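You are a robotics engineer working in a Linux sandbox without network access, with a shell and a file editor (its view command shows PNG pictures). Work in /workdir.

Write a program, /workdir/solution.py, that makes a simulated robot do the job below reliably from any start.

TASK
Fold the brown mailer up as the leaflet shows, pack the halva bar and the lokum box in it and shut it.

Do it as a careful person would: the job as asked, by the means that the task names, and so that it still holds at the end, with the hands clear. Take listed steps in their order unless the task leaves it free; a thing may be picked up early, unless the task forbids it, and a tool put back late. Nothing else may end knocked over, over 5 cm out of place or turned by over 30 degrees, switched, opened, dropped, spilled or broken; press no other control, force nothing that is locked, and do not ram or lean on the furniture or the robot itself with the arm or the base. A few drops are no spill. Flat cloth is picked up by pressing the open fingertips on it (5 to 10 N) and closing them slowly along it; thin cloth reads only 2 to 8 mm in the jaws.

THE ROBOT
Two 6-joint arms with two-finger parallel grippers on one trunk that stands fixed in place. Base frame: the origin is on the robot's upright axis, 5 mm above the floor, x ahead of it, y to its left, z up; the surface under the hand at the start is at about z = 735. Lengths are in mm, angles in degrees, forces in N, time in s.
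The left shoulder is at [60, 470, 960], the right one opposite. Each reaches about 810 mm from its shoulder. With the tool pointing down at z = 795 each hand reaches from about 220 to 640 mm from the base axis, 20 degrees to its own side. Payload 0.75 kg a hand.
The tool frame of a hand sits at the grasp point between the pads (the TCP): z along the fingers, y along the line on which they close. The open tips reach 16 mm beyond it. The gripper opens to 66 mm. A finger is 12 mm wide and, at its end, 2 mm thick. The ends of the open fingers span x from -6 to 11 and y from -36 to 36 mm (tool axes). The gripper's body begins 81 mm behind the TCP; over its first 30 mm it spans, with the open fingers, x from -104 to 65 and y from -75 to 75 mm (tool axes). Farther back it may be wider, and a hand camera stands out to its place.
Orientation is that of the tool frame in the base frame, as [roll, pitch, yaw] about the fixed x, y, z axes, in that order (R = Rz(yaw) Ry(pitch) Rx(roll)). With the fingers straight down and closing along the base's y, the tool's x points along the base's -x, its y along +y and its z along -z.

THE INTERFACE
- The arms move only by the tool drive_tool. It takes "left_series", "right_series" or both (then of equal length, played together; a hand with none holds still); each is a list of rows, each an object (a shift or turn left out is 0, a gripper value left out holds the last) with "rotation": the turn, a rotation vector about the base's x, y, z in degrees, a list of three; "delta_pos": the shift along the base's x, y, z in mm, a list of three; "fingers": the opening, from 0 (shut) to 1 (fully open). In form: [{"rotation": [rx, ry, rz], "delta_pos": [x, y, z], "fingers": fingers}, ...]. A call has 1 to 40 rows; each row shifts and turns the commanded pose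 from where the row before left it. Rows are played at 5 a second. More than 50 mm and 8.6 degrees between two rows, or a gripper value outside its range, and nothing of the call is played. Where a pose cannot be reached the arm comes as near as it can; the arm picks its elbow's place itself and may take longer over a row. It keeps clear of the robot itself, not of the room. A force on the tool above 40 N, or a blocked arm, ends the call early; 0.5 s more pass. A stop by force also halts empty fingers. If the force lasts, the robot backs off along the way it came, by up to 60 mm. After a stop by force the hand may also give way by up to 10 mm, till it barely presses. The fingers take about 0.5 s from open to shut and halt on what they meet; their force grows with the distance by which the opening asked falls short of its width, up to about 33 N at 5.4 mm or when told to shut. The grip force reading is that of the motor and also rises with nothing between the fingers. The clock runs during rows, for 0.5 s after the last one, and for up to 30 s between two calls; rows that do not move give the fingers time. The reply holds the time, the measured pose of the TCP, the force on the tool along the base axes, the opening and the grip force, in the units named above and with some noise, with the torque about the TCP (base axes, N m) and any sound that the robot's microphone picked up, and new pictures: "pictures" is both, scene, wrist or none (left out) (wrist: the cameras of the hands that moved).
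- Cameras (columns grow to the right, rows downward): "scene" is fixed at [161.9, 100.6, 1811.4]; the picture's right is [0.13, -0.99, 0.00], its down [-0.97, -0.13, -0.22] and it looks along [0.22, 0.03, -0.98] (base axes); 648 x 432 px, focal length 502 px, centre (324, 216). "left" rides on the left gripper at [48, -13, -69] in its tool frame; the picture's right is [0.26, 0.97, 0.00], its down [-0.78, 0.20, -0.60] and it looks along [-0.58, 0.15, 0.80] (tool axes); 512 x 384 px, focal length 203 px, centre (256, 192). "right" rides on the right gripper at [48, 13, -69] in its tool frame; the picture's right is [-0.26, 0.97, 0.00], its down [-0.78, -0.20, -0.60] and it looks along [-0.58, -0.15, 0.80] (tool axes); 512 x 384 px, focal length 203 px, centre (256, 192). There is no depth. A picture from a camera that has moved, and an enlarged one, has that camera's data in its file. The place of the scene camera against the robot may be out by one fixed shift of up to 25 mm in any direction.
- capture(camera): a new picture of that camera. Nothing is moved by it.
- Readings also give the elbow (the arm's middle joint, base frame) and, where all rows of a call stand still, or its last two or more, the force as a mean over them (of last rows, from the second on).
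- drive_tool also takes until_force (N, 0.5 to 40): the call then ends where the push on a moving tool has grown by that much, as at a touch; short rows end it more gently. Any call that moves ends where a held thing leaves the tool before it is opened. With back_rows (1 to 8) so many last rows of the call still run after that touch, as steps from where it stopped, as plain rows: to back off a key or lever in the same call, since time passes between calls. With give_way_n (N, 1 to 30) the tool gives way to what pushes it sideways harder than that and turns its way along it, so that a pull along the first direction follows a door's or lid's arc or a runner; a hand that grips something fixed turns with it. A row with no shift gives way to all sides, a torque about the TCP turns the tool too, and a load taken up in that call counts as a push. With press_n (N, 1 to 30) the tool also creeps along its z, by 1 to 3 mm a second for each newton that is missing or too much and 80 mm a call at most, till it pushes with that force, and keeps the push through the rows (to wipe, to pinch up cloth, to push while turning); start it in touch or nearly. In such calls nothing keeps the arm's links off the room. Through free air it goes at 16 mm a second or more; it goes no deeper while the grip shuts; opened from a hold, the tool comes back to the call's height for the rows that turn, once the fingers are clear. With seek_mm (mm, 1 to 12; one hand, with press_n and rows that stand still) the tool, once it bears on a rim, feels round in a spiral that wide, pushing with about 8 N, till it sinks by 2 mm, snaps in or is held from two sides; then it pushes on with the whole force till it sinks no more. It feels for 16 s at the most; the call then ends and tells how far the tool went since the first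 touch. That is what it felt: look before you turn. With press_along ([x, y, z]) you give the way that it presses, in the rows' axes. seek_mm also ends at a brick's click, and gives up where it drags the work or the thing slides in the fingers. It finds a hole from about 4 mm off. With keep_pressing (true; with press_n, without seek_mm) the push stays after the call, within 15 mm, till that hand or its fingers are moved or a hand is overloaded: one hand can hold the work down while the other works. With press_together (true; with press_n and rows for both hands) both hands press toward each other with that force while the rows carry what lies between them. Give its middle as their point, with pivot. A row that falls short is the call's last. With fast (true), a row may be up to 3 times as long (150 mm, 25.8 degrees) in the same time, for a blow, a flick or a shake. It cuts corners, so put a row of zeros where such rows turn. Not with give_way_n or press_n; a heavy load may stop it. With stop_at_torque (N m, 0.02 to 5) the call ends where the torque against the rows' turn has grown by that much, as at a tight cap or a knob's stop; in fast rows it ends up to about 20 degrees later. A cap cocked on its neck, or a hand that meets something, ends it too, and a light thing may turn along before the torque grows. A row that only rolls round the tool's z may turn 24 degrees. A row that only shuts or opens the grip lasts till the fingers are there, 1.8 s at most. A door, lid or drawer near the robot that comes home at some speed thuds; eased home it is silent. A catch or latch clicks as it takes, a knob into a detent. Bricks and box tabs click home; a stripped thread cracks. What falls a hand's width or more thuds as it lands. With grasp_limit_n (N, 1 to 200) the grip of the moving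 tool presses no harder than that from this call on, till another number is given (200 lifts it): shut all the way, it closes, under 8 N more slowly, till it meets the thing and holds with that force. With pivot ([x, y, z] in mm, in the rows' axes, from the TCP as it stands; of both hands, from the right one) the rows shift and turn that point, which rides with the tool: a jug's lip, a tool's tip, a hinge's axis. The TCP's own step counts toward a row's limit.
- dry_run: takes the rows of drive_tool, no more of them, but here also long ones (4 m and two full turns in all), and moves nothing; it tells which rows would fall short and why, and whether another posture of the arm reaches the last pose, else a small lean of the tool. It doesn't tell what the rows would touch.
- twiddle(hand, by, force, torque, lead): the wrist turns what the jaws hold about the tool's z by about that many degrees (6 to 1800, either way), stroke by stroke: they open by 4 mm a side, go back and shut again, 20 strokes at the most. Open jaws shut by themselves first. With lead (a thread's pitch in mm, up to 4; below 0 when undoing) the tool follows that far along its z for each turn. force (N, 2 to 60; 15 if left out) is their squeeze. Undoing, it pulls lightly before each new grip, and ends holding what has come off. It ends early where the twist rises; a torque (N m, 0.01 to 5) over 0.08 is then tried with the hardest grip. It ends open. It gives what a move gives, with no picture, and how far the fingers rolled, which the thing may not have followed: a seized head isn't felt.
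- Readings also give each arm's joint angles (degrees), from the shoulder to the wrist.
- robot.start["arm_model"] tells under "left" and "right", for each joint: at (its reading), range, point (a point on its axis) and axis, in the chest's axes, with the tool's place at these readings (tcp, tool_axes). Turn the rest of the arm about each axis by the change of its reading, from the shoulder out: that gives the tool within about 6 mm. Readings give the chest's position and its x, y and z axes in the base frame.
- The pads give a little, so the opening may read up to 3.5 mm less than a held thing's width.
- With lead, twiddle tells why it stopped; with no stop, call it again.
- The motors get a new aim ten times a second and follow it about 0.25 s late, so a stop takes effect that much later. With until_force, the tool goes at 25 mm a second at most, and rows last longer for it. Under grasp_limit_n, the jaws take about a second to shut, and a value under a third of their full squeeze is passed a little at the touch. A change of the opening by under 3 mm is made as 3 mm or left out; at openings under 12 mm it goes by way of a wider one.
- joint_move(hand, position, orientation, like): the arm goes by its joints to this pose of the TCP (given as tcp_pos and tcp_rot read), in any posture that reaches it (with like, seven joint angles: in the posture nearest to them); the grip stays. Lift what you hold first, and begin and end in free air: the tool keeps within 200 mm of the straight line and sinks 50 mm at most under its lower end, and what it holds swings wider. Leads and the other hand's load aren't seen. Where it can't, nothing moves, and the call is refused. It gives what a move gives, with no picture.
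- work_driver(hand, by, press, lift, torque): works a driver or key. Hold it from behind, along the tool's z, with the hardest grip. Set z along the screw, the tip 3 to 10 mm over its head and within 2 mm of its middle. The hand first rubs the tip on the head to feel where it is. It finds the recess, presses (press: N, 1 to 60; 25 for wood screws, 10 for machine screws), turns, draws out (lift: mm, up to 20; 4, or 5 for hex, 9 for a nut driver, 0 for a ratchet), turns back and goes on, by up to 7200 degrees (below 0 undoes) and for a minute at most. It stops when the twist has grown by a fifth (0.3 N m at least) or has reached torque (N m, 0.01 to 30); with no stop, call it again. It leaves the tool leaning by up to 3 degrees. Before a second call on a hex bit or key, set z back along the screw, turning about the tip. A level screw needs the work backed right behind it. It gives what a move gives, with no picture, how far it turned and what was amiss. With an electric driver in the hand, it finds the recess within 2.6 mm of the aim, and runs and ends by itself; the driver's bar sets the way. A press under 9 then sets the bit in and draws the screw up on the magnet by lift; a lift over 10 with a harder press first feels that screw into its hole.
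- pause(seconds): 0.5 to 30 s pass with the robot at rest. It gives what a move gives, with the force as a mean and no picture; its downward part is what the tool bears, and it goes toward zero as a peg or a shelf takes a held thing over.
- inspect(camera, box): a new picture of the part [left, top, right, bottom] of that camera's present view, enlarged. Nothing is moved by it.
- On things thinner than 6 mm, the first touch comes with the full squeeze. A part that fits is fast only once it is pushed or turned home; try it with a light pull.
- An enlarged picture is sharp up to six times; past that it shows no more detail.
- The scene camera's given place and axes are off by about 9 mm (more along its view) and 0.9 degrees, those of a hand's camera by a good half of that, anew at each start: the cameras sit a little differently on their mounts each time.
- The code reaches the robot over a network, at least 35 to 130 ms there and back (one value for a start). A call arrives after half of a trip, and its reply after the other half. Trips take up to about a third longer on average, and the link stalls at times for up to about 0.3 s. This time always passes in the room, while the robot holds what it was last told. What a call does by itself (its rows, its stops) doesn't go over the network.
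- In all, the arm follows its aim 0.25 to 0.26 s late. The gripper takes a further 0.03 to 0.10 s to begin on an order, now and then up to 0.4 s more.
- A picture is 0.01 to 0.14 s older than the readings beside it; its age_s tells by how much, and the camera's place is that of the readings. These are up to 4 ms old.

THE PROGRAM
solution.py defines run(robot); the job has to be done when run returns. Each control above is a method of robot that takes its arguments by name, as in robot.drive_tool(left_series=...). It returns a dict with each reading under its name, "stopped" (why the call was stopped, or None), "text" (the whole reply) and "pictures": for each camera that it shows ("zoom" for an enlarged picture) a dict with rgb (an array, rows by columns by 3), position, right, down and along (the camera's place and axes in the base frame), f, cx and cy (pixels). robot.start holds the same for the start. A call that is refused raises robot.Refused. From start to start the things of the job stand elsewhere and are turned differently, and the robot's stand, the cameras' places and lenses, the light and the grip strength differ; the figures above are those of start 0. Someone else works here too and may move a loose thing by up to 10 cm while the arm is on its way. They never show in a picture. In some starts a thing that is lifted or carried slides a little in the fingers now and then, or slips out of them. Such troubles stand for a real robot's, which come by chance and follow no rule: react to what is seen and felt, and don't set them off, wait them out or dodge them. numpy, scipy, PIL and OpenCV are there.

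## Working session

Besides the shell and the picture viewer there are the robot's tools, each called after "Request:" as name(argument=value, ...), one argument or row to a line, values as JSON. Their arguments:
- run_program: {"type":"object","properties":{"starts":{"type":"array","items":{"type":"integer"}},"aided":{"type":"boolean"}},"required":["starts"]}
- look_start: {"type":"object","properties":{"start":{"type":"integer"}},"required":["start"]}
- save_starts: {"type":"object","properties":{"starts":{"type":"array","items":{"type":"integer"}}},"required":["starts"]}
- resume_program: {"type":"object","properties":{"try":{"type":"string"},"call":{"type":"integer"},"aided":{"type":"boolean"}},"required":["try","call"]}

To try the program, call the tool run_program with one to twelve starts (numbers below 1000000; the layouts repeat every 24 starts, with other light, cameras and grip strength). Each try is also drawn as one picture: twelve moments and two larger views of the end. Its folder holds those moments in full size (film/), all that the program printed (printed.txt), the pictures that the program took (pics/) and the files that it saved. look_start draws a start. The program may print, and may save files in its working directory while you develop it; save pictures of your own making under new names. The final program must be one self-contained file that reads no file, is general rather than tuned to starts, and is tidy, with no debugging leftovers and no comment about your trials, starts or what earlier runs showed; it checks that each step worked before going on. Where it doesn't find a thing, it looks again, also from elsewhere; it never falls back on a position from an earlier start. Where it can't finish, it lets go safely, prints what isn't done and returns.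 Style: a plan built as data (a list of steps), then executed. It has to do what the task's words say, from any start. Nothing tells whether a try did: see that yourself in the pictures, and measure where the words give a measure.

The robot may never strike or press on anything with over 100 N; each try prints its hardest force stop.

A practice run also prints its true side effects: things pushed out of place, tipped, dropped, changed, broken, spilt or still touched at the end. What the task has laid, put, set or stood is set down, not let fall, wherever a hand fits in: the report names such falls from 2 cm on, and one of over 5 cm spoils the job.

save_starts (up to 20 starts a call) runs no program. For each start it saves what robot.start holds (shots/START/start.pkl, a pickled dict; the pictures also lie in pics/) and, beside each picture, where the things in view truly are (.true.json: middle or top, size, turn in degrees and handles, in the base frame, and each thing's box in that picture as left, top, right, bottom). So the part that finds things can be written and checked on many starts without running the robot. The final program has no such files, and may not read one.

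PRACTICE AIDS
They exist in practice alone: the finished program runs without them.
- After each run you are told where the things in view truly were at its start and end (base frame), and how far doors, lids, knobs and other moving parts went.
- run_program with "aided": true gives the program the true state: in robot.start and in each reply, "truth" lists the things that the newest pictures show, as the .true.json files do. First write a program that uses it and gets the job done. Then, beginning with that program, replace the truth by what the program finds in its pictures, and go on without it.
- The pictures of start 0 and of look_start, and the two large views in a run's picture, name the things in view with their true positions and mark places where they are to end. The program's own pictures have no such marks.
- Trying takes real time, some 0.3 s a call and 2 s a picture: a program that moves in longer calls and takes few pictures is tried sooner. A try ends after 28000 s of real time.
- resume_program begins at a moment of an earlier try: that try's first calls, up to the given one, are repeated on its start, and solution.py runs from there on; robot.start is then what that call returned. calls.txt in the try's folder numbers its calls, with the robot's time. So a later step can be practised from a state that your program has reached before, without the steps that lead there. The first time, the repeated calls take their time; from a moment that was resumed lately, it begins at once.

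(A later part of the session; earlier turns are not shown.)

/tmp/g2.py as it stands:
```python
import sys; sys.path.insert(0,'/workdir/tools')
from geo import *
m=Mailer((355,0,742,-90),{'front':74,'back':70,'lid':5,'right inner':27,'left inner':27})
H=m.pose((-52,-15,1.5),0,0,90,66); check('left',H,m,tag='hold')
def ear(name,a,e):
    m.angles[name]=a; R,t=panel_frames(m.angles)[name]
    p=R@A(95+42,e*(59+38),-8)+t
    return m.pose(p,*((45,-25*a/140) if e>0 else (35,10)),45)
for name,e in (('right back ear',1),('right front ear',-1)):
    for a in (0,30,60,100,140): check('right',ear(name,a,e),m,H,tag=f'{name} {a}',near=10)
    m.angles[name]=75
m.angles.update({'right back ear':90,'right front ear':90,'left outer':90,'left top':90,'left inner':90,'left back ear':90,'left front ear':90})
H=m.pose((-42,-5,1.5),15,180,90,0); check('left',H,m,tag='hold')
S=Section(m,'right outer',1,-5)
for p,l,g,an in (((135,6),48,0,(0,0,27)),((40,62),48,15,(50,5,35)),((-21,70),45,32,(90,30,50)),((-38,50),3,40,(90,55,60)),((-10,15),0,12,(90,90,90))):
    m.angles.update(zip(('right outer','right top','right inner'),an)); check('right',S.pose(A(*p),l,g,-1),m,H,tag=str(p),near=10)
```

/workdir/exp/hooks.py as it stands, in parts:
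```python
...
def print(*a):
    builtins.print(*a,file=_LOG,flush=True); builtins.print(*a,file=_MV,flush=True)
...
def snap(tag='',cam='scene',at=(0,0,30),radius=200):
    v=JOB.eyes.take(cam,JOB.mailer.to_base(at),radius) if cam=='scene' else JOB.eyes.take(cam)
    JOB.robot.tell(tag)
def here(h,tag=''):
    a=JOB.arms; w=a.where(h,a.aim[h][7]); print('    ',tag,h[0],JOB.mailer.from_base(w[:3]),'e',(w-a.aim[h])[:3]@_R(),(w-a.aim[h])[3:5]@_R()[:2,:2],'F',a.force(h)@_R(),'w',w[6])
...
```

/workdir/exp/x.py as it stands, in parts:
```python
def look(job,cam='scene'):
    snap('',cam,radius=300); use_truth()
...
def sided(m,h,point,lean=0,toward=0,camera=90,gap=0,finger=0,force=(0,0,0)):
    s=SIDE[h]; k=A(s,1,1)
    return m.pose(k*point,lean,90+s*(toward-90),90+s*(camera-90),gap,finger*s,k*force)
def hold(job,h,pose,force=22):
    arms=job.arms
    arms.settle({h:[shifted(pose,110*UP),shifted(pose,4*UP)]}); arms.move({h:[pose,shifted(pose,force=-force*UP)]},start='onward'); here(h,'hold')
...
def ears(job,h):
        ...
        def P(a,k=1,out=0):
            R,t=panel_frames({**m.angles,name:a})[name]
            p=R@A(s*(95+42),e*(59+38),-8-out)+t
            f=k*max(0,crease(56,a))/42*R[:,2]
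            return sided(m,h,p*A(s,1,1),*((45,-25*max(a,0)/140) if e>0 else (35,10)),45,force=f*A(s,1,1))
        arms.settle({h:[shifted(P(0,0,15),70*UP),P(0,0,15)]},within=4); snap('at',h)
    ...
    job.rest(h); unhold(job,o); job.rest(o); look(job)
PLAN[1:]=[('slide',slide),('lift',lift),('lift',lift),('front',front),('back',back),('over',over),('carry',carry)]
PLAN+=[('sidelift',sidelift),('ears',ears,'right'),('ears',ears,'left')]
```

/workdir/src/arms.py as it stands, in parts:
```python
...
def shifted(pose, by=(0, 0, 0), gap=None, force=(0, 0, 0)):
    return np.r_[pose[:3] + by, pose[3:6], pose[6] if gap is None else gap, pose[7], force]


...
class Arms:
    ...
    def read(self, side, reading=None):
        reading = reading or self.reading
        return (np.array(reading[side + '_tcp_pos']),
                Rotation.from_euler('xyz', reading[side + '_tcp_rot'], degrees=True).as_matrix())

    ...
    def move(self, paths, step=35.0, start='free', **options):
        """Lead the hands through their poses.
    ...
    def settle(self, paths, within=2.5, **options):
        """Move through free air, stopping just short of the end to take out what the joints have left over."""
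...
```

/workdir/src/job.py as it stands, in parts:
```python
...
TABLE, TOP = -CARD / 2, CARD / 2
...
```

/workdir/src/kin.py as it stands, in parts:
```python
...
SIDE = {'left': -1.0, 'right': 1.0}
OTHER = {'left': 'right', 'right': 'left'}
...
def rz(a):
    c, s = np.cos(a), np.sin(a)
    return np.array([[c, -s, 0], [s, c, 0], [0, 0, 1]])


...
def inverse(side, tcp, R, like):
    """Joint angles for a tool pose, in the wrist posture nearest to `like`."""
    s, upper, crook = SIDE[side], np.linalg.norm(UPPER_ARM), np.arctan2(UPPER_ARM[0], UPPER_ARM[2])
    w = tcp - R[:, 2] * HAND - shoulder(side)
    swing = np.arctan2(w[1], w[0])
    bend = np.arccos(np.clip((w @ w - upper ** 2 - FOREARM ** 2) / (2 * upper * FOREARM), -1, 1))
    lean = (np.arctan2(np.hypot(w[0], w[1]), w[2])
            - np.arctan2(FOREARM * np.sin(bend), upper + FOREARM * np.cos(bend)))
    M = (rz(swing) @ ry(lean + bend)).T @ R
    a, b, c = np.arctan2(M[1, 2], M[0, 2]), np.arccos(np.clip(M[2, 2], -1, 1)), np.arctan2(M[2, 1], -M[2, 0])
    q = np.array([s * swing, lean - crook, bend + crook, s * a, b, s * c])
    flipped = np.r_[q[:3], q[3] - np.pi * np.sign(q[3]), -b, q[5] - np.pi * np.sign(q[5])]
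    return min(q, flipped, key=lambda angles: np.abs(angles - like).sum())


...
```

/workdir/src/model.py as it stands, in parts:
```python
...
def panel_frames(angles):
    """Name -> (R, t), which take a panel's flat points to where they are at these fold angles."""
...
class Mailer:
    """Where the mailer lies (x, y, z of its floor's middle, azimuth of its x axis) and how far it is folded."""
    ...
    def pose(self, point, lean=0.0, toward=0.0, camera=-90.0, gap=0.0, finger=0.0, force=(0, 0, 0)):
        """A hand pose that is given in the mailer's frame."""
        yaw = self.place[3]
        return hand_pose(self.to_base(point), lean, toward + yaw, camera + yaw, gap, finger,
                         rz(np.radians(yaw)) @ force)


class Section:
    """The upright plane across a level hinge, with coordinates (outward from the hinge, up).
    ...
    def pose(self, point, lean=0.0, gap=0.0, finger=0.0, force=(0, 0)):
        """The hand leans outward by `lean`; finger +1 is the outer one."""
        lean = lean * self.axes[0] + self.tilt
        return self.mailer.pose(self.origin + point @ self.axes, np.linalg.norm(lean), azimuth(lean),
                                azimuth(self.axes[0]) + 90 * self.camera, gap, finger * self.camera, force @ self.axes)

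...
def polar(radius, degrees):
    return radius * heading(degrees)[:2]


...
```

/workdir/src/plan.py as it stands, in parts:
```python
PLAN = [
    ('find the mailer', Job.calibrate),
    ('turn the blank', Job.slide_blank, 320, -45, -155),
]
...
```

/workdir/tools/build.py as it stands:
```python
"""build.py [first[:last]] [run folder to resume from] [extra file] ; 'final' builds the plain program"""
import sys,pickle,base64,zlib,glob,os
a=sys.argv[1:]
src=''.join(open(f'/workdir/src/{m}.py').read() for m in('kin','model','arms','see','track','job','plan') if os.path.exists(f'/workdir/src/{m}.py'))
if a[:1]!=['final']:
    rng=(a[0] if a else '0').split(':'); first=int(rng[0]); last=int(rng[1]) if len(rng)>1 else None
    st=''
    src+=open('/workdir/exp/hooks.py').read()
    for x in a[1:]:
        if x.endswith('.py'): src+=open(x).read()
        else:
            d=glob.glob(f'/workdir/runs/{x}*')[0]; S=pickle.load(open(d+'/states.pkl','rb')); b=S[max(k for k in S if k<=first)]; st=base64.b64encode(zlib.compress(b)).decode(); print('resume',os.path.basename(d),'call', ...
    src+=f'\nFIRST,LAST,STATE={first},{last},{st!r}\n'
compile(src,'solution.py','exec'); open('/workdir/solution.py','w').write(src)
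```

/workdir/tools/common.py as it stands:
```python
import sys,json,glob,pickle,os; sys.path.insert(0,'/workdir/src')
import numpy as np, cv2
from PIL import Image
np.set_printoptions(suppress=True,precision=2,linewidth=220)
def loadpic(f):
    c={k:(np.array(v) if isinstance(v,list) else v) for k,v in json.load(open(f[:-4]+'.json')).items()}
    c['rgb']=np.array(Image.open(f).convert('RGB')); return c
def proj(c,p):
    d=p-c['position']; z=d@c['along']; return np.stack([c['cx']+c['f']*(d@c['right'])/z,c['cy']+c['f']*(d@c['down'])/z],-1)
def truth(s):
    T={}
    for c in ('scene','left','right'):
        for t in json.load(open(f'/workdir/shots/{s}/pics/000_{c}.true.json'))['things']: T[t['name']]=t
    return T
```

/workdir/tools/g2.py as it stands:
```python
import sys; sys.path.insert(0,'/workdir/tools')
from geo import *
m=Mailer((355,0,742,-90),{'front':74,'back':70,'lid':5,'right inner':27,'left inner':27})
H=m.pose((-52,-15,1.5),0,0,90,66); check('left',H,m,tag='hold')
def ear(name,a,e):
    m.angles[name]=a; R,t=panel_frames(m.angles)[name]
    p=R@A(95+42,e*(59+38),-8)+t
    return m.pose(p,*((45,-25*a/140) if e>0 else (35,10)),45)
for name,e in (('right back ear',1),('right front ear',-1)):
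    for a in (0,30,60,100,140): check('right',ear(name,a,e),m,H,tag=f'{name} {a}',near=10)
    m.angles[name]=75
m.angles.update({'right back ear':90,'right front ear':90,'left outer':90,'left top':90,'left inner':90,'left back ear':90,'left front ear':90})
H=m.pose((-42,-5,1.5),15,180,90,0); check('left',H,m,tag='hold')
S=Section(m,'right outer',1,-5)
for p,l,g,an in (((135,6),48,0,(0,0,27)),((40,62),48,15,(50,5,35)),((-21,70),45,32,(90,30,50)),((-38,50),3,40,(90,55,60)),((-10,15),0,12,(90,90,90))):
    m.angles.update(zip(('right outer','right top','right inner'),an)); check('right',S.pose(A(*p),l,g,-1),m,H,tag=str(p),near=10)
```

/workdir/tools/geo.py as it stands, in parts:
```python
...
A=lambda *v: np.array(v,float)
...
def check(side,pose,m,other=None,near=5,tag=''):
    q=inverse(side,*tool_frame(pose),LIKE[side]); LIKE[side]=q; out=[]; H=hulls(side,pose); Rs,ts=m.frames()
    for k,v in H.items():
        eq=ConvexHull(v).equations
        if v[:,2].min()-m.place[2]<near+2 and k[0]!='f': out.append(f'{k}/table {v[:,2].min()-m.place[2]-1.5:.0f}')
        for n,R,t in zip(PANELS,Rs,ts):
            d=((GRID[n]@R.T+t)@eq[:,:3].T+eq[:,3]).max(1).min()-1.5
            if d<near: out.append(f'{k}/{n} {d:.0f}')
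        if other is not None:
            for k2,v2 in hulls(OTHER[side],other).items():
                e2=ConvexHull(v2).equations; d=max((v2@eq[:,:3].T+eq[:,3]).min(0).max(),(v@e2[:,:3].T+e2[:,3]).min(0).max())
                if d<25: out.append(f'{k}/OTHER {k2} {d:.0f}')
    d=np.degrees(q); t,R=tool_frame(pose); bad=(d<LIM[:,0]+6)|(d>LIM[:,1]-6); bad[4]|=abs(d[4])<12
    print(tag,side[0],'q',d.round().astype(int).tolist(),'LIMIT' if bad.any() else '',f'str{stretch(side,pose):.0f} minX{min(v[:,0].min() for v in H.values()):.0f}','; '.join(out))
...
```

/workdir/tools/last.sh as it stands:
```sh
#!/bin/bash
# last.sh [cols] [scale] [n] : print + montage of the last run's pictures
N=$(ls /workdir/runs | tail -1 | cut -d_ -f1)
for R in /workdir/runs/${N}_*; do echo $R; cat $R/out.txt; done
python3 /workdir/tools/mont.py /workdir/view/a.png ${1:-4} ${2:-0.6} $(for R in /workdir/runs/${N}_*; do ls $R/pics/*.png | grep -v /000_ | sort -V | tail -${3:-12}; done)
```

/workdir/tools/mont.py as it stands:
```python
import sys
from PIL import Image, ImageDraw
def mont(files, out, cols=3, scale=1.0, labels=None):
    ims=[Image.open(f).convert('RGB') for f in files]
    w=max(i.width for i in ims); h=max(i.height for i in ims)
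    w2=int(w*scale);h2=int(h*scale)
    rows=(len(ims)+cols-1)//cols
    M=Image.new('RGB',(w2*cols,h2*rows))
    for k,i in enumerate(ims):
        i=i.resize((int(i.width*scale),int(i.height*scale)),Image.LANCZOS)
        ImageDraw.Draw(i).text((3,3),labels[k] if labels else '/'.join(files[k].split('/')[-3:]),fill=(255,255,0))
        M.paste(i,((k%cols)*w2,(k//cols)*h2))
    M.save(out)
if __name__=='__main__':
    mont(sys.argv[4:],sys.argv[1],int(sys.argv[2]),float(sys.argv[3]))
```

Request:
resume_program(
  try="044_start22",
  call=156,
  aided=true,
)

```text
start 22: the program ran to its end; ended at 382 s after 34 calls; force stops 0; side effects: sweet box is still touched; sweet box right back ear is still touched; picture: runs/045_start22/film.png
truly, at the start (base frame, mm): brown mailer middle [330.0, -123.0, 743.0], turned -112.0 degrees; halva bar middle [325.0, 365.0, 750.0], turned 23.0 degrees; brown mailer inside top [333.0, -125.0, 744.0], turned -112.0 degrees; lokum box middle [337.0, -503.0, 751.0], turned -94.0 degrees; brown mailer left outer wall middle [378.0, -4.0, 743.0], turned to -0.0 degrees (shut 90.0, open 0.0); brown mailer left wall top middle [391.0, 28.0, 743.0], turned to 0.0 degrees (shut 90.0, open 0.0); brown mailer left front ear middle [294.0, 22.0, 743.0], turned to -0.0 degrees (shut 90.0, open 0.0); brown mailer left inner wall middle [404.0, 59.0, 743.0], turned to 0.0 degrees (shut 90.0, open 0.0); brown mailer right lid wing middle [453.0, -292.0, 743.0], turned to 0.0 degrees (shut 90.0, open 0.0); brown mailer right back ear middle [365.0, -269.0, 743.0], turned to 0.0 degrees (shut 90.0, open 0.0); brown mailer left back ear middle [457.0, -44.0, 743.0], turned to 0.0 degrees (shut 90.0, open 0.0);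 brown mailer right outer wall middle [281.0, -242.0, 743.0], turned to -0.0 degrees (shut 90.0, open 0.0); brown mailer right wall top middle [268.0, -274.0, 743.0], turned to 0.0 degrees (shut 90.0, open 0.0); brown mailer lid middle [494.0, -190.0, 743.0], turned to -0.0 degrees (shut 90.0, open 0.0); brown mailer front wall middle [247.0, -89.0, 743.0], turned to 0.0 degrees (shut 90.0, open 0.0); brown mailer back wall middle [413.0, -157.0, 743.0], turned to -0.0 degrees (shut 90.0, open 0.0)
truly, at the end (base frame, mm): brown mailer middle [359.0, -2.0, 743.0], turned -90.0 degrees; halva bar middle [325.0, 365.0, 750.0], turned 23.0 degrees; brown mailer inside top [363.0, -2.0, 744.0], turned -90.0 degrees; lokum box middle [337.0, -503.0, 751.0], turned -94.0 degrees; brown mailer right back ear middle [413.0, -119.0, 774.0], turned to 30.0 degrees (shut 90.0, open 0.0); brown mailer front wall middle [293.0, -3.0, 772.0], turned to 75.2 degrees (shut 90.0, open 0.0); brown mailer right outer wall middle [360.0, -131.0, 743.0], turned to 0.0 degrees (shut 90.0, open 0.0); brown mailer right lid wing middle [444.0, -111.0, 860.0], turned to 1.2 degrees (shut 90.0, open 0.0); brown mailer right wall top middle [360.0, -165.0, 743.0], turned to -0.0 degrees (shut 90.0, open 0.0); brown mailer left outer wall middle [358.0, 127.0, 743.0], turned to 0.0 degrees (shut 90.0, open 0.0); brown mailer right inner wall middle [360.0, -195.0, 756.0], turned to 26.7 degrees (shut 90.0, open 0.0); brown mailer left front ear middle [292.0, 119.0, 771.0], turned to -1.0 degrees (shut 90.0, open 0.0); brown mailer back wall middle [425.0, -2.0, 773.0], turned to 77.0 degrees (shut 90.0, open 0.0); brown mailer left back ear middle [425.0, 119.0, 771.0], turned to -2.6 degrees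 (shut 90.0, open 0.0); brown mailer left wall top middle [358.0, 161.0, 743.0], turned to -0.0 degrees (shut 90.0, open 0.0); brown mailer right front ear middle [293.0, -124.0, 771.0], turned to -0.9 degrees (shut 90.0, open 0.0)
truly, parts that move: brown mailer left outer wall turns from 90 (shut) to 0 (open) degrees: -0 at the start, -0.1 to 1.1 on the way, 0 at the end; brown mailer left wall top turns from 90 (shut) to 0 (open) degrees: 0 at the start, -0.2 to 1.3 on the way, -0 at the end; brown mailer left front ear turns from 90 (shut) to 0 (open) degrees: -0 at the start, -7 to -0 on the way, -1 at the end; brown mailer left inner wall turns from 90 (shut) to 0 (open) degrees: 0 at the start, 0 to 55.8 on the way, 25.5 at the end; brown mailer right lid wing turns from 90 (shut) to 0 (open) degrees: 0 at the start, 0 to 1.4 on the way, 1.2 at the end; brown mailer right back ear turns from 90 (shut) to 0 (open) degrees: 0 at the start, -10.7 to 30 on the way, 30 at the end; brown mailer left back ear turns from 90 (shut) to 0 (open) degrees: 0 at the start, -10.7 to 0.5 on the way, -2.6 at the end; brown mailer right outer wall turns from 90 (shut) to 0 (open) degrees: -0 at the start, -1.5 to 1 on the way, 0 at the end
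```

```bash
cd /workdir; tools/last.sh 4 0.7 16
```

```text
/workdir/runs/045_start22
== 8 sidelift (call 157, 301.7 s)
158   TRUE  [358.   1. 743. -90.]  front=83 back=70 lid=2 flap=-39 LfEa=-1 LbEa=-3 LWi=1 LOu=0 RfEa=-1 RbEa=-3 RWi=1
164   TRUE top [358.   0. 743. -90.]  front=75 back=67 lid=2 flap=-39 LfEa=-1 LbEa=-3 LWi=1 LTo=1 LIn=56 RfEa=-1 RbEa=-3 RWi=1
pinch [-2.3  1.4] [58.9 -1.3] 61.2 16.9 54.9 9.1 [-5.9 11.6 17.8]
168   TRUE  [358.  -2. 743. -90.]  front=75 back=67 lid=2 flap=-39 LfEa=-1 LbEa=-3 LWi=1 LIn=26 RfEa=-1 RbEa=-3 RWi=1
175   TRUE top [359.  -4. 743. -90.]  front=75 back=67 lid=2 flap=-39 LfEa=-1 LbEa=-3 LWi=1 LIn=26 RfEa=-1 RbEa=-3 RWi=1 RIn=57
pinch [0.4 0.8] [60.1 -1.7] 59.7 17.5 54.6 8.7 [ -6.2 -11.4  19.5]
179   TRUE  [359.  -2. 743. -90.]  front=75 back=67 lid=2 flap=-39 LfEa=-1 LbEa=-3 LWi=1 LIn=26 RfEa=-1 RbEa=-3 RWi=1 RIn=27
181   TRUE  [359.  -2. 743. -90.]  front=75 back=67 lid=2 flap=-39 LfEa=-1 LbEa=-3 LWi=1 LIn=26 RfEa=-1 RbEa=-3 RWi=1 RIn=27
== 9 ears (call 181, 364.4 s)
182   TRUE  [359.  -2. 743. -90.]  front=75 back=67 lid=2 flap=-39 LfEa=-1 LbEa=-3 LWi=1 LIn=26 RfEa=-1 RbEa=-3 RWi=1 RIn=27
     hold l [-52.2 -15.7   1.6] e [-0.2 -0.7  0.1] [0.  0.2] F [ 4.   2.8 23.9] w 66.0
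188   TRUE at [359.  -2. 743. -90.]  front=75 back=67 lid=2 flap=-39 LfEa=-1 LbEa=-3 LWi=1 LIn=26 RfEa=-1 RbEa=-3 RWi=1 RIn=27
   ! 189 ['right hand out of reach, approached as far as the arm can: row 6 (row 6: joint 6 at its end (1 is at the shoulder); short by 6.0 mm and 1.0 degrees)']
FAILED Trouble('an arm could not reach its pose')
190   TRUE fail [359.  -2. 743. -90.]  front=75 back=77 lid=2 flap=-39 LfEa=-1 LbEa=-3 LWi=1 LIn=26 RfEa=-1 RbEa=30 RWi=1 RIn=27
end 190 381.7
```

View /workdir/view/a.png

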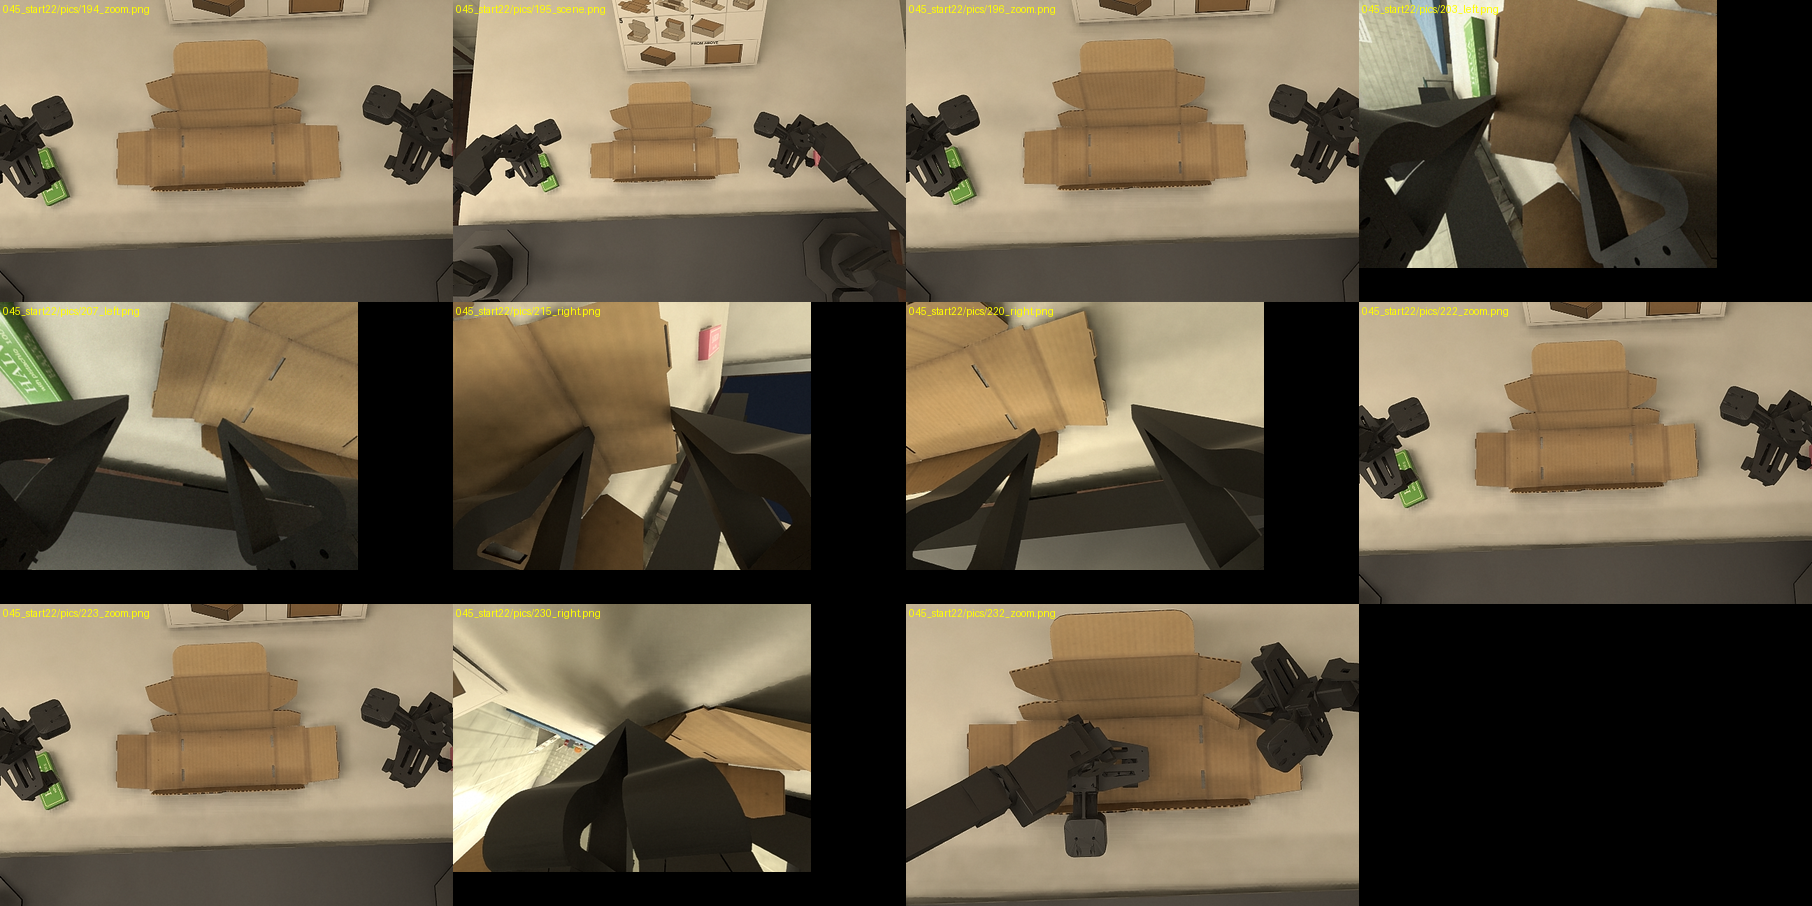

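```bash
cd /workdir; python3 - <<'E'
import pickle
s=pickle.load(open('shots/22/start.pkl','rb'))
for j in s['arm_model']['right'].get('joints',[]): print(j)
print(s['arm_model']['right'].keys())
for n,kw,r in pickle.load(open('runs/045_start22/log.pkl','rb'))[-8:]: print(n,r['left_joint angles'],r['right_joint angles'])
E
python3 tools/g2.py
```

```text
dict_keys(['at', 'range', 'point', 'axis', 'slides', 'tcp', 'tool_axes'])
178 [26.3, -2.7, 0.0, 122.4, 10.4, 55.9, -38.6] [43.7, 18.8, 0.0, 107.9, -2.1, 52.4, -136.8]
180 [26.3, -2.7, 0.0, 122.4, 10.4, 55.9, -38.6] [27.6, -2.8, 0.0, 122.9, 8.0, 54.7, -37.8]
183 [56.4, 43.2, 0.0, 78.9, 0.2, 56.9, -123.0] [27.6, -2.8, 0.0, 122.9, 8.0, 54.7, -37.8]
184 [56.4, 44.9, 0.0, 78.9, 0.2, 55.2, -123.1] [27.6, -2.8, 0.0, 122.9, 8.0, 54.7, -37.8]
185 [56.4, 45.4, 0.0, 78.9, 0.4, 55.0, -123.7] [27.6, -2.8, 0.0, 122.9, 8.0, 54.7, -37.8]
186 [56.4, 45.4, 0.0, 78.9, 0.3, 55.0, -123.7] [25.4, 37.7, 0.0, 100.9, 65.7, 42.1, -162.7]
187 [56.4, 45.4, 0.0, 78.9, 0.3, 55.0, -123.7] [25.5, 39.5, 0.0, 100.9, 69.0, 41.1, -166.4]
189 [56.4, 45.4, 0.0, 78.9, 0.3, 55.0, -123.7] [29.6, 32.5, 0.0, 112.0, 78.5, 34.7, -175.2]
hold l q [56, 45, 80, 0, -55, 56]  str501 minX209 f+/floor 0; f-/floor 0
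right back ear 0 r q [26, 37, 105, -107, -42, 12]  str416 minX326 f+/right back ear -5; f-/right back ear -3
right back ear 30 r q [29, 32, 112, -98, -36, 4]  str385 minX292 f+/right back ear -2; f-/right back ear -1
right back ear 60 r q [33, 29, 117, -88, -31, -4]  str365 minX264 f+/right back ear 2; f-/right back ear 1
right back ear 100 r q [40, 28, 118, -74, -23, -14]  str361 minX239 f+/right back ear 3; f-/right back ear 3
right back ear 140 r q [45, 31, 114, -62, -16, -24]  str378 minX236 f+/right back ear 3; f-/right back ear 3
right front ear 0 r q [42, 22, 128, -107, -31, 21]  str319 minX183 f+/right front ear -2; f-/right front ear -5
right front ear 30 r q [40, 23, 124, -113, -33, 26]  str336 minX204 f+/right front ear 4; f-/right front ear -2
right front ear 60 r q [39, 25, 119, -117, -34, 31]  str357 minX222 f+/right front ear 4; f-/right front ear 2
right front ear 100 r q [42, 27, 113, -121, -35, 38]  str383 minX232 f+/right front ear 3; f-/right front ear 2
right front ear 140 r q [45, 29, 110, -121, -33, 42]  str395 minX223 f+/right front ear 2; f-/right front ear 2
hold l q [52, 41, 90, -165, -38, 42]  str470 minX219 f+/floor -0; f-/floor -0; f-/left top 3; f-/left inner 3
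(135, 6) r q [15, 33, 131, -90, -46, -68]  str305 minX219 
(40, 62) r q [30, 26, 125, -90, -40, -49]  str332 minX219 f+/right outer 9; f+/right top 4; f+/right inner 4; f-/right outer 9; f-/right top 8; f-/right inner -4
(-21, 70) r q [39, 28, 117, -95, -34, -35]  str367 minX219 f+/right front ear 5; f+/right outer 0; f+/right top 9; f-/right inner -0
(-38, 50) r q [53, 35, 87, -178, -55, 52] LIMIT str477 minX219 f+/right front ear 4; f+/right outer 0; f+/right top 1; f+/right inner 7; f-/right inner -1; rail/OTHER rail 14
(-10, 15) r q [53, 39, 89, 0, -52, 53]  str473 minX219 f+/right front ear 4; f+/right back ear 6; f+/right outer 0; f+/right top 0; f+/right inner 8; f-/right front ear 5; f-/right back ear 6; f-/right outer 8; f-/right top 2; f-/right inner 1; rail/OTHER rail 14
```

```bash
cd /workdir; sed -i 's/flipped = np.r_\[q\[:3\], q\[3\] - np.pi \* np.sign(q\[3\]), -b, q\[5\] - np.pi \* np.sign(q\[5\])\]/flipped = np.r_[q[:3], q[3] - np.copysign(np.pi, q[3]), -b, q[5] - np.copysign(np.pi, q[5])]/' src/kin.py; grep -n flipped src/kin.py
sed -i 's/q=inverse(side,\*tool_frame(pose),LIKE\[side\]); LIKE\[side\]=q;/q=inverse(side,*tool_frame(pose),LIKE[side]); q=q if q[4]>0 else np.r_[q[:3],q[3]-np.copysign(np.pi,q[3]),-q[4],q[5]-np.copysign(np.pi,q[5])];/' tools/geo.py
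cat > tools/g2.py <<'E'
import sys; sys.path.insert(0,'/workdir/tools')
from geo import *
m=Mailer((355,0,742,-90),{'front':74,'back':70,'lid':5,'right inner':27,'left inner':27})
H=m.pose((-52,-15,1.5),0,0,90,66); check('left',H,m,tag='hold')
def ear(name,a,e):
    m.angles[name]=a; R,t=panel_frames(m.angles)[name]
    p=R@A(95+42,e*(59+38),-8)+t
    return m.pose(p,*((45,-25*a/140) if e>0 else (35,10)),-20)
for name,e in (('right back ear',1),('right front ear',-1)):
    for a in (0,30,60,100,140): check('right',ear(name,a,e),m,H,tag=f'{name} {a}',near=10)
    m.angles[name]=75
m.angles.update({'right back ear':90,'right front ear':90,'left outer':90,'left top':90,'left inner':90,'left back ear':90,'left front ear':90,'back':88,'front':88})
H=m.pose((-42,-5,1.5),15,180,90,0); check('left',H,m,tag='hold')
for p,l,g,an,t in (((135,6),48,0,(0,0,27),0),((40,62),48,15,(50,5,35),-5),((-21,70),45,32,(90,30,50),-15),((-35,66),26,41,(90,45,55),-20),((-38,50),3,40,(90,55,60),-22),((-10,15),0,12,(90,90,90),-22)):
    S=Section(m,'right outer',-1,-5,t)
    m.angles.update(zip(('right outer','right top','right inner'),an)); check('right',S.pose(A(*p),l,g,-1),m,H,tag=str(p),near=10)
E
python3 tools/g2.py
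```

```text
70:    flipped = np.r_[q[:3], q[3] - np.copysign(np.pi, q[3]), -b, q[5] - np.copysign(np.pi, q[5])]
71:    return min(q, flipped, key=lambda angles: np.abs(angles - like).sum())
hold l q [56, 45, 80, 0, 55, -124]  str501 minX209 f+/floor 0; f-/floor 0
right back ear 0 r q [26, 37, 104, 72, 42, -102]  str419 minX358 f+/right back ear -5; f-/right back ear 3
right back ear 30 r q [28, 33, 112, 81, 37, -111]  str388 minX329 f+/right back ear -1; f-/right back ear 4
right back ear 60 r q [33, 29, 117, 91, 31, -118]  str368 minX304 f+/right back ear 1; f-/right back ear 3
right back ear 100 r q [39, 28, 118, 104, 23, -128]  str364 minX285 f+/right back ear 3; f-/right back ear 3
right back ear 140 r q [44, 31, 114, 116, 16, -137]  str381 minX282 f+/right back ear 3; f-/right back ear 3; rail/right wing 9
right front ear 0 r q [42, 23, 127, 73, 31, -93]  str322 minX212 f+/right front ear -1; f-/right front ear -5
right front ear 30 r q [39, 23, 123, 67, 33, -88]  str339 minX233 f+/right front ear -0; f-/right front ear -4
right front ear 60 r q [39, 25, 118, 62, 35, -83]  str360 minX251 f+/right front ear 1; f-/right front ear 1
right front ear 100 r q [41, 28, 112, 59, 35, -77]  str386 minX261 f+/right front ear 2; f-/right front ear 2
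right front ear 140 r q [45, 29, 109, 58, 33, -73]  str398 minX251 f+/right front ear 3; f-/right front ear 4
hold l q [52, 41, 90, 15, 38, -138]  str470 minX219 f+/floor -0; f-/floor -0; f-/left top 3; f-/left inner 3; cam/lid -0; cam/left wing 0
(135, 6) r q [15, 33, 130, 88, 46, -66]  str310 minX288 
(40, 62) r q [31, 25, 127, 98, 37, -57]  str323 minX279 f+/right outer 9; f+/right top 7; f+/right inner -4; f-/right outer 8; f-/right top 4; f-/right inner 4
(-21, 70) r q [43, 25, 124, 121, 24, -72]  str336 minX262 f+/right inner -1; f-/right front ear 2; f-/right back ear 5; f-/right outer -0; f-/right top 8
(-35, 66) r q [53, 24, 116, -2, 8, 55] LIMIT str371 minX242 f+/right inner 2; f-/right front ear 2; f-/right back ear 6; f-/right outer 0; f-/right top 5
(-38, 50) r q [61, 31, 99, -28, 39, 81]  str435 minX233 f+/right inner -2; f-/right front ear 3; f-/right back ear 6; f-/right outer 0; f-/right top 1; f-/right inner 7; rail/OTHER rail 10; cube/flap -17
(-10, 15) r q [61, 35, 101, -32, 38, 85]  str431 minX233 f+/floor 9; f+/right front ear 5; f+/right back ear 5; f+/right outer 8; f+/right top 2; f+/right inner 1; f-/floor 9; f-/right front ear 4; f-/right back ear 4; f-/right outer 0; f-/right top 0; f-/right inner 8; rail/OTHER rail 14; cube/lid -14; cube/flap -12; cube/right wing -7
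```

```bash
cd /workdir; python3 - <<'E'
s=open('exp/x.py').read()
s=s.replace("else (35,10)),45,force","else (35,10)),-20,force").replace("(45,-25*max(a,0)/140)","(45,-18*max(a,0)/140)")
open('exp/x.py','w').write(s)
E
python3 tools/build.py 9:11 045 exp/x.py
```

```text
resume 045_start22 call 181
```

Request:
resume_program(
  try="045_start22",
  call=181,
  aided=true,
)

```text
start 22: the program ran to its end; ended at 455 s after 57 calls; force stops 0; side effects: none; picture: runs/046_start22/film.png
truly, at the start (base frame, mm): brown mailer middle [330.0, -123.0, 743.0], turned -112.0 degrees; halva bar middle [325.0, 365.0, 750.0], turned 23.0 degrees; brown mailer inside top [333.0, -125.0, 744.0], turned -112.0 degrees; lokum box middle [337.0, -503.0, 751.0], turned -94.0 degrees; brown mailer left outer wall middle [378.0, -4.0, 743.0], turned to -0.0 degrees (shut 90.0, open 0.0); brown mailer left wall top middle [391.0, 28.0, 743.0], turned to 0.0 degrees (shut 90.0, open 0.0); brown mailer left front ear middle [294.0, 22.0, 743.0], turned to -0.0 degrees (shut 90.0, open 0.0); brown mailer left inner wall middle [404.0, 59.0, 743.0], turned to 0.0 degrees (shut 90.0, open 0.0); brown mailer right lid wing middle [453.0, -292.0, 743.0], turned to 0.0 degrees (shut 90.0, open 0.0); brown mailer right back ear middle [365.0, -269.0, 743.0], turned to 0.0 degrees (shut 90.0, open 0.0); brown mailer left back ear middle [457.0, -44.0, 743.0], turned to 0.0 degrees (shut 90.0, open 0.0); brown mailer right outer wall middle [281.0, -242.0, 743.0], turned to -0.0 degrees (shut 90.0, open 0.0); brown mailer right wall top middle [268.0, -274.0, 743.0], turned to 0.0 degrees (shut 90.0, open 0.0); brown mailer lid middle [494.0, -190.0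, 743.0], turned to -0.0 degrees (shut 90.0, open 0.0); brown mailer front wall middle [247.0, -89.0, 743.0], turned to 0.0 degrees (shut 90.0, open 0.0); brown mailer back wall middle [413.0, -157.0, 743.0], turned to -0.0 degrees (shut 90.0, open 0.0)
truly, at the end (base frame, mm): brown mailer middle [358.0, -2.0, 743.0], turned -90.0 degrees; halva bar middle [325.0, 365.0, 750.0], turned 23.0 degrees; brown mailer inside top [362.0, -2.0, 744.0], turned -90.0 degrees; lokum box middle [337.0, -503.0, 751.0], turned -94.0 degrees; brown mailer left inner wall middle [357.0, 192.0, 756.0], turned to 25.5 degrees (shut 90.0, open 0.0); brown mailer right inner wall middle [359.0, -195.0, 756.0], turned to 26.7 degrees (shut 90.0, open 0.0); brown mailer left wall top middle [357.0, 161.0, 743.0], turned to -0.0 degrees (shut 90.0, open 0.0); brown mailer right wall top middle [359.0, -164.0, 743.0], turned to -0.0 degrees (shut 90.0, open 0.0); brown mailer right front ear middle [306.0, -112.0, 778.0], turned to 53.5 degrees (shut 90.0, open 0.0); brown mailer left front ear middle [307.0, 102.0, 780.0], turned to 70.0 degrees (shut 90.0, open 0.0); brown mailer left outer wall middle [357.0, 127.0, 743.0], turned to 0.0 degrees (shut 90.0, open 0.0); brown mailer right outer wall middle [359.0, -131.0, 743.0], turned to 0.0 degrees (shut 90.0, open 0.0); brown mailer right back ear middle [414.0, -107.0, 780.0], turned to 65.2 degrees (shut 90.0, open 0.0); brown mailer right lid wing middle [483.0, -110.0, 843.0], turned to 1.2 degrees (shut 90.0, open 0.0); brown mailer left back ear middle [412.0, 104.0, 781.0], turned to 68.1 degrees (shut 90.0, open 0.0); brown mailer left lid wing middle [482.0, 109.0, 843.0], turned to 0.7 degrees (shut 90.0, open 0.0)
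truly, parts that move: brown mailer left outer wall turns from 90 (shut) to 0 (open) degrees: -0 at the start, -0.1 to 0.5 on the way, 0 at the end; brown mailer left wall top turns from 90 (shut) to 0 (open) degrees: 0 at the start, -0.2 to 1.3 on the way, -0 at the end; brown mailer left front ear turns from 90 (shut) to 0 (open) degrees: -0 at the start, -1 to 138.2 on the way, 70 at the end; brown mailer left inner wall turns from 90 (shut) to 0 (open) degrees: 0 at the start, 0 to 55.8 on the way, 25.5 at the end; brown mailer right lid wing turns from 90 (shut) to 0 (open) degrees: 0 at the start, 0 to 1.3 on the way, 1.2 at the end; brown mailer right back ear turns from 90 (shut) to 0 (open) degrees: 0 at the start, -2.6 to 129.9 on the way, 65.2 at the end; brown mailer left back ear turns from 90 (shut) to 0 (open) degrees: 0 at the start, -2.6 to 135.1 on the way, 68.1 at the end; brown mailer right outer wall turns from 90 (shut) to 0 (open) degrees: -0 at the start, -0.1 to -0 on the way, 0 at the end
```

```bash
cd /workdir; tools/last.sh 5 0.55 20
```

```text
/workdir/runs/046_start22
== 9 ears (call 182, 364.6 s)
183   TRUE  [359.  -2. 743. -90.]  front=75 back=67 lid=2 flap=-39 LfEa=-1 LbEa=-3 LWi=1 LIn=26 RfEa=-1 RbEa=-3 RWi=1 RIn=27
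     hold l [-52.6 -14.1   1.5] e [-0.6  0.9  0. ] [-0.1 -0.4] F [ 4.9  2.4 24.5] w 65.8
189   TRUE at [359.  -2. 743. -90.]  front=75 back=67 lid=2 flap=-39 LfEa=-1 LbEa=-3 LWi=1 LIn=26 RfEa=-1 RbEa=-3 RWi=1 RIn=27
      r [120.6  44.   47.3] e [-2.3 -0.3 -0.5] [0.2 0.3] F [-2.3  7.1 -8.2] w 0.0
191   TRUE 60 [359.  -2. 743. -90.]  front=75 back=77 lid=2 flap=-39 LfEa=-1 LbEa=-3 LWi=1 LIn=26 RfEa=-1 RbEa=52 RWi=1 RIn=27
      r [91.9 32.4 52.4] e [-3.6 -2.4  0.5] [0.3 0.2] F [ 1.6  0.6 -4.1] w 0.0
193   TRUE 100 [359.  -2. 743. -90.]  front=75 back=68 lid=2 flap=-39 LfEa=-1 LbEa=-3 LWi=1 LIn=26 RfEa=-1 RbEa=99 RWi=1 RIn=27
      r [67.3 45.9 50.7] e [-0.7  2.3  2.7] [ 0.2 -0.4] F [ 6.  -4.4  4.6] w 0.0
195   TRUE 140 [359.  -2. 743. -90.]  front=75 back=59 lid=2 flap=-39 LfEa=-1 LbEa=-3 LWi=1 LIn=26 RfEa=-1 RbEa=130 RWi=1 RIn=27
199   TRUE at [359.  -2. 743. -90.]  front=75 back=59 lid=2 flap=-39 LfEa=-1 LbEa=-3 LWi=1 LIn=26 RfEa=-1 RbEa=65 RWi=1 RIn=27
      r [124.7 -34.5  44.9] e [ 1.7  2.9 -0.1] [-0.1 -0.2] F [ 6.  -6.   2.2] w 0.0
201   TRUE 60 [359.  -2. 743. -90.]  front=86 back=59 lid=2 flap=-39 LfEa=-1 LbEa=-3 LWi=1 LIn=26 RfEa=51 RbEa=65 RWi=1 RIn=27
      r [ 95.  -28.4  48.1] e [-0.6 -1.   0.4] [0.2 0.2] F [ 6.4 -4.2  2.5] w 0.0
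203   TRUE 100 [359.  -2. 743. -90.]  front=73 back=59 lid=2 flap=-39 LfEa=-1 LbEa=-3 LWi=1 LIn=26 RfEa=97 RbEa=65 RWi=1 RIn=27
      r [ 66.7 -40.9  45.2] e [-1.3 -4.2  0. ] [-0.2  0.7] F [ 6.7 -4.8  2.7] w 0.0
205   TRUE 140 [359.  -2. 743. -90.]  front=66 back=59 lid=2 flap=-39 LfEa=-1 LbEa=-3 LWi=1 LIn=26 RfEa=134 RbEa=65 RWi=1 RIn=27
210   TRUE  [358.  -1. 743. -90.]  front=66 back=59 lid=2 flap=-39 LfEa=-1 LbEa=-3 LWi=1 LIn=26 RfEa=68 RbEa=65 RWi=1 RIn=27
== 10 ears (call 210, 409.5 s)
211   TRUE  [358.  -1. 743. -90.]  front=66 back=59 lid=2 flap=-39 LfEa=-1 LbEa=-3 LWi=1 LIn=26 RfEa=68 RbEa=65 RWi=1 RIn=27
     hold r [ 53.  -14.8   1.1] e [ 1.   0.2 -0.4] [ 0.  -0.4] F [ 3.1 -0.6 23.5] w 65.5
217   TRUE at [358.  -1. 743. -90.]  front=66 back=59 lid=2 flap=-39 LfEa=-1 LbEa=-3 LWi=1 LIn=26 RfEa=65 RbEa=65 RWi=1 RIn=27
      l [-122.9   50.2   44.6] e [-0.  -0.9 -4.7] [0.1 0.6] F [ 2.   7.7 -5. ] w 0.0
219   TRUE 60 [358.  -1. 743. -90.]  front=66 back=71 lid=2 flap=-39 LfEa=-1 LbEa=48 LWi=1 LIn=26 RfEa=65 RbEa=65 RWi=1 RIn=27
      l [-93.9  40.2  49.1] e [ 1.7 -2.  -5.6] [0.1 0.6] F [-3.1 -1.9 -5.2] w 0.0
221   TRUE 100 [358.  -1. 743. -90.]  front=66 back=68 lid=2 flap=-39 LfEa=-1 LbEa=100 LWi=1 LIn=26 RfEa=65 RbEa=65 RWi=1 RIn=27
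      l [-67.9  53.2  48.4] e [ 0.   2.8 -1.3] [-0.1 -0.1] F [-5.4 -4.4  5.8] w 0.0
223   TRUE 140 [358.  -1. 743. -90.]  front=66 back=56 lid=2 flap=-39 LfEa=-1 LbEa=135 LWi=1 LIn=26 RfEa=65 RbEa=65 RWi=1 RIn=27
227   TRUE at [358.  -1. 743. -90.]  front=66 back=56 lid=2 flap=-39 LfEa=-1 LbEa=68 LWi=1 LIn=26 RfEa=65 RbEa=65 RWi=1 RIn=27
      l [-122.4  -44.1   46.9] e [ 0.5  0.5 -0.8] [0.2 0.1] F [-6.2 -7.3  1.4] w 0.0
229   TRUE 60 [358.  -1. 743. -90.]  front=82 back=56 lid=2 flap=-39 LfEa=49 LbEa=68 LWi=1 LIn=26 RfEa=54 RbEa=65 RWi=1 RIn=27
      l [-94.1 -35.8  52.6] e [ 1.5 -0.7  0.7] [0.2 0.1] F [-6.9 -6.2  3.1] w 0.0
231   TRUE 100 [358.  -1. 743. -90.]  front=72 back=56 lid=2 flap=-39 LfEa=100 LbEa=68 LWi=1 LIn=26 RfEa=54 RbEa=65 RWi=1 RIn=27
      l [-65.7 -48.   47.5] e [ 2.3 -4.1 -0.6] [0.3 0.5] F [-7.1 -6.1  4. ] w 0.0
233   TRUE 140 [358.  -1. 743. -90.]  front=64 back=56 lid=2 flap=-39 LfEa=138 LbEa=68 LWi=1 LIn=26 RfEa=54 RbEa=65 RWi=1 RIn=27
238   TRUE  [358.  -2. 743. -90.]  front=64 back=56 lid=2 flap=-39 LfEa=70 LbEa=68 LWi=1 LIn=26 RfEa=54 RbEa=65 RWi=1 RIn=27
end 238 454.8
```

View /workdir/view/a.png

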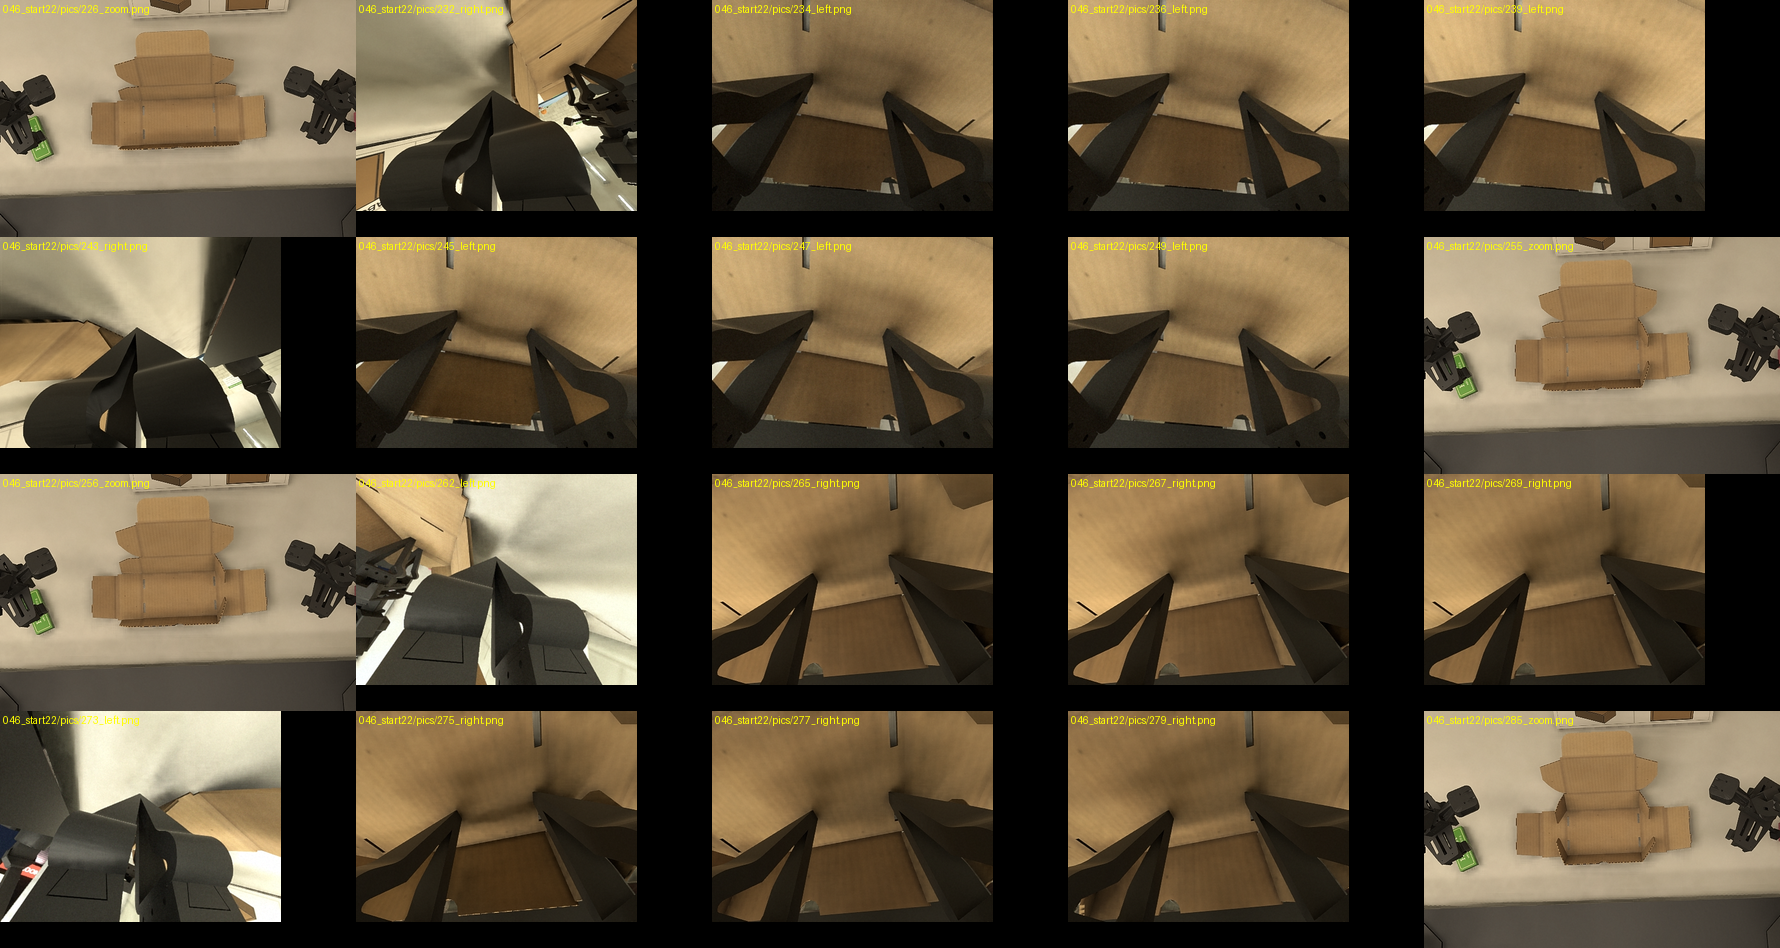

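```bash
cd /workdir; python3 - <<'E'
s=open('exp/x.py').read()
i=s.index('PLAN[1:]')
s=s[:i]+'''
def pushwall(job,h,name,x,tops=(95,)):
    arms,m=job.arms,job.mailer; e=1 if name=='back' else -1
    def P(a,k=0):
        o,u=polar(45,a)+polar(6,a-90)
        return sided(m,h,(x,e*(59+o),u),*((55,50) if e>0 else (35,-20)),-20,force=(0,-e*k,0))
    a=m[name]
    arms.settle({h:[shifted(P(a-15),rz(np.radians(m.place[3]))@A(SIDE[h]*110,0,120)),shifted(P(a-15),rz(np.radians(m.place[3]))@A(SIDE[h]*80,e*20,0)),P(a-15)]},within=5); snap('at',h)
    for t in tops:
        arms.move({h:[P(a),P(t,3)]},start='onward',step=12); snap('in',h)
        arms.move({h:[P(a-10)]},start='onward',step=12); snap('off',h)
    arms.move({h:[shifted(P(a-15),rz(np.radians(m.place[3]))@A(SIDE[h]*80,e*20,0)),shifted(P(a-15),rz(np.radians(m.place[3]))@A(SIDE[h]*110,0,120))]})
def test(job,h):
    look(job); arms,m=job.arms,job.mailer; o=OTHER[h]; s=SIDE[h]
    hold(job,o,sided(m,h,(-45,-15,TOP),0,0,90,50),20)
    pushwall(job,h,'back',75,(80,97)); pushwall(job,h,'front',75,(80,97))
def roll(job,h):
    look(job); arms,m=job.arms,job.mailer; o=OTHER[h]; s=SIDE[h]
    def P(p,l,g,t=0,f=(0,0)): return Section(m,h+' outer',-s,-5,t).pose(A(*p),l,g,-1,f)
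    arms.settle({h:[P((140,90),48,0),P((135,7),48,0)]})
    for path in ([P((90,7),48,0)],[P(polar(80,20),48,0),P(polar(74,45),48,10,-3,(-2,2))],[P(polar(74,75),48,25,-5,(-3,1))],[P((-21,70),45,32,-5,(-3,0))],[P((-35,66),26,41,-6,(-3,-1))],[P((-38,50),3,40,-10,(-3,-2))]):
        arms.move({h:path},start='onward',step=12); here(h); snap('',h)
'''+s[i:].rstrip()+'''
PLAN+=[('test',test,'right'),('roll',roll,'right')]
'''
open('exp/x.py','w').write(s)
E
python3 tools/build.py 11:13 046 exp/x.py
```

```text
resume 046_start22 call 238
```

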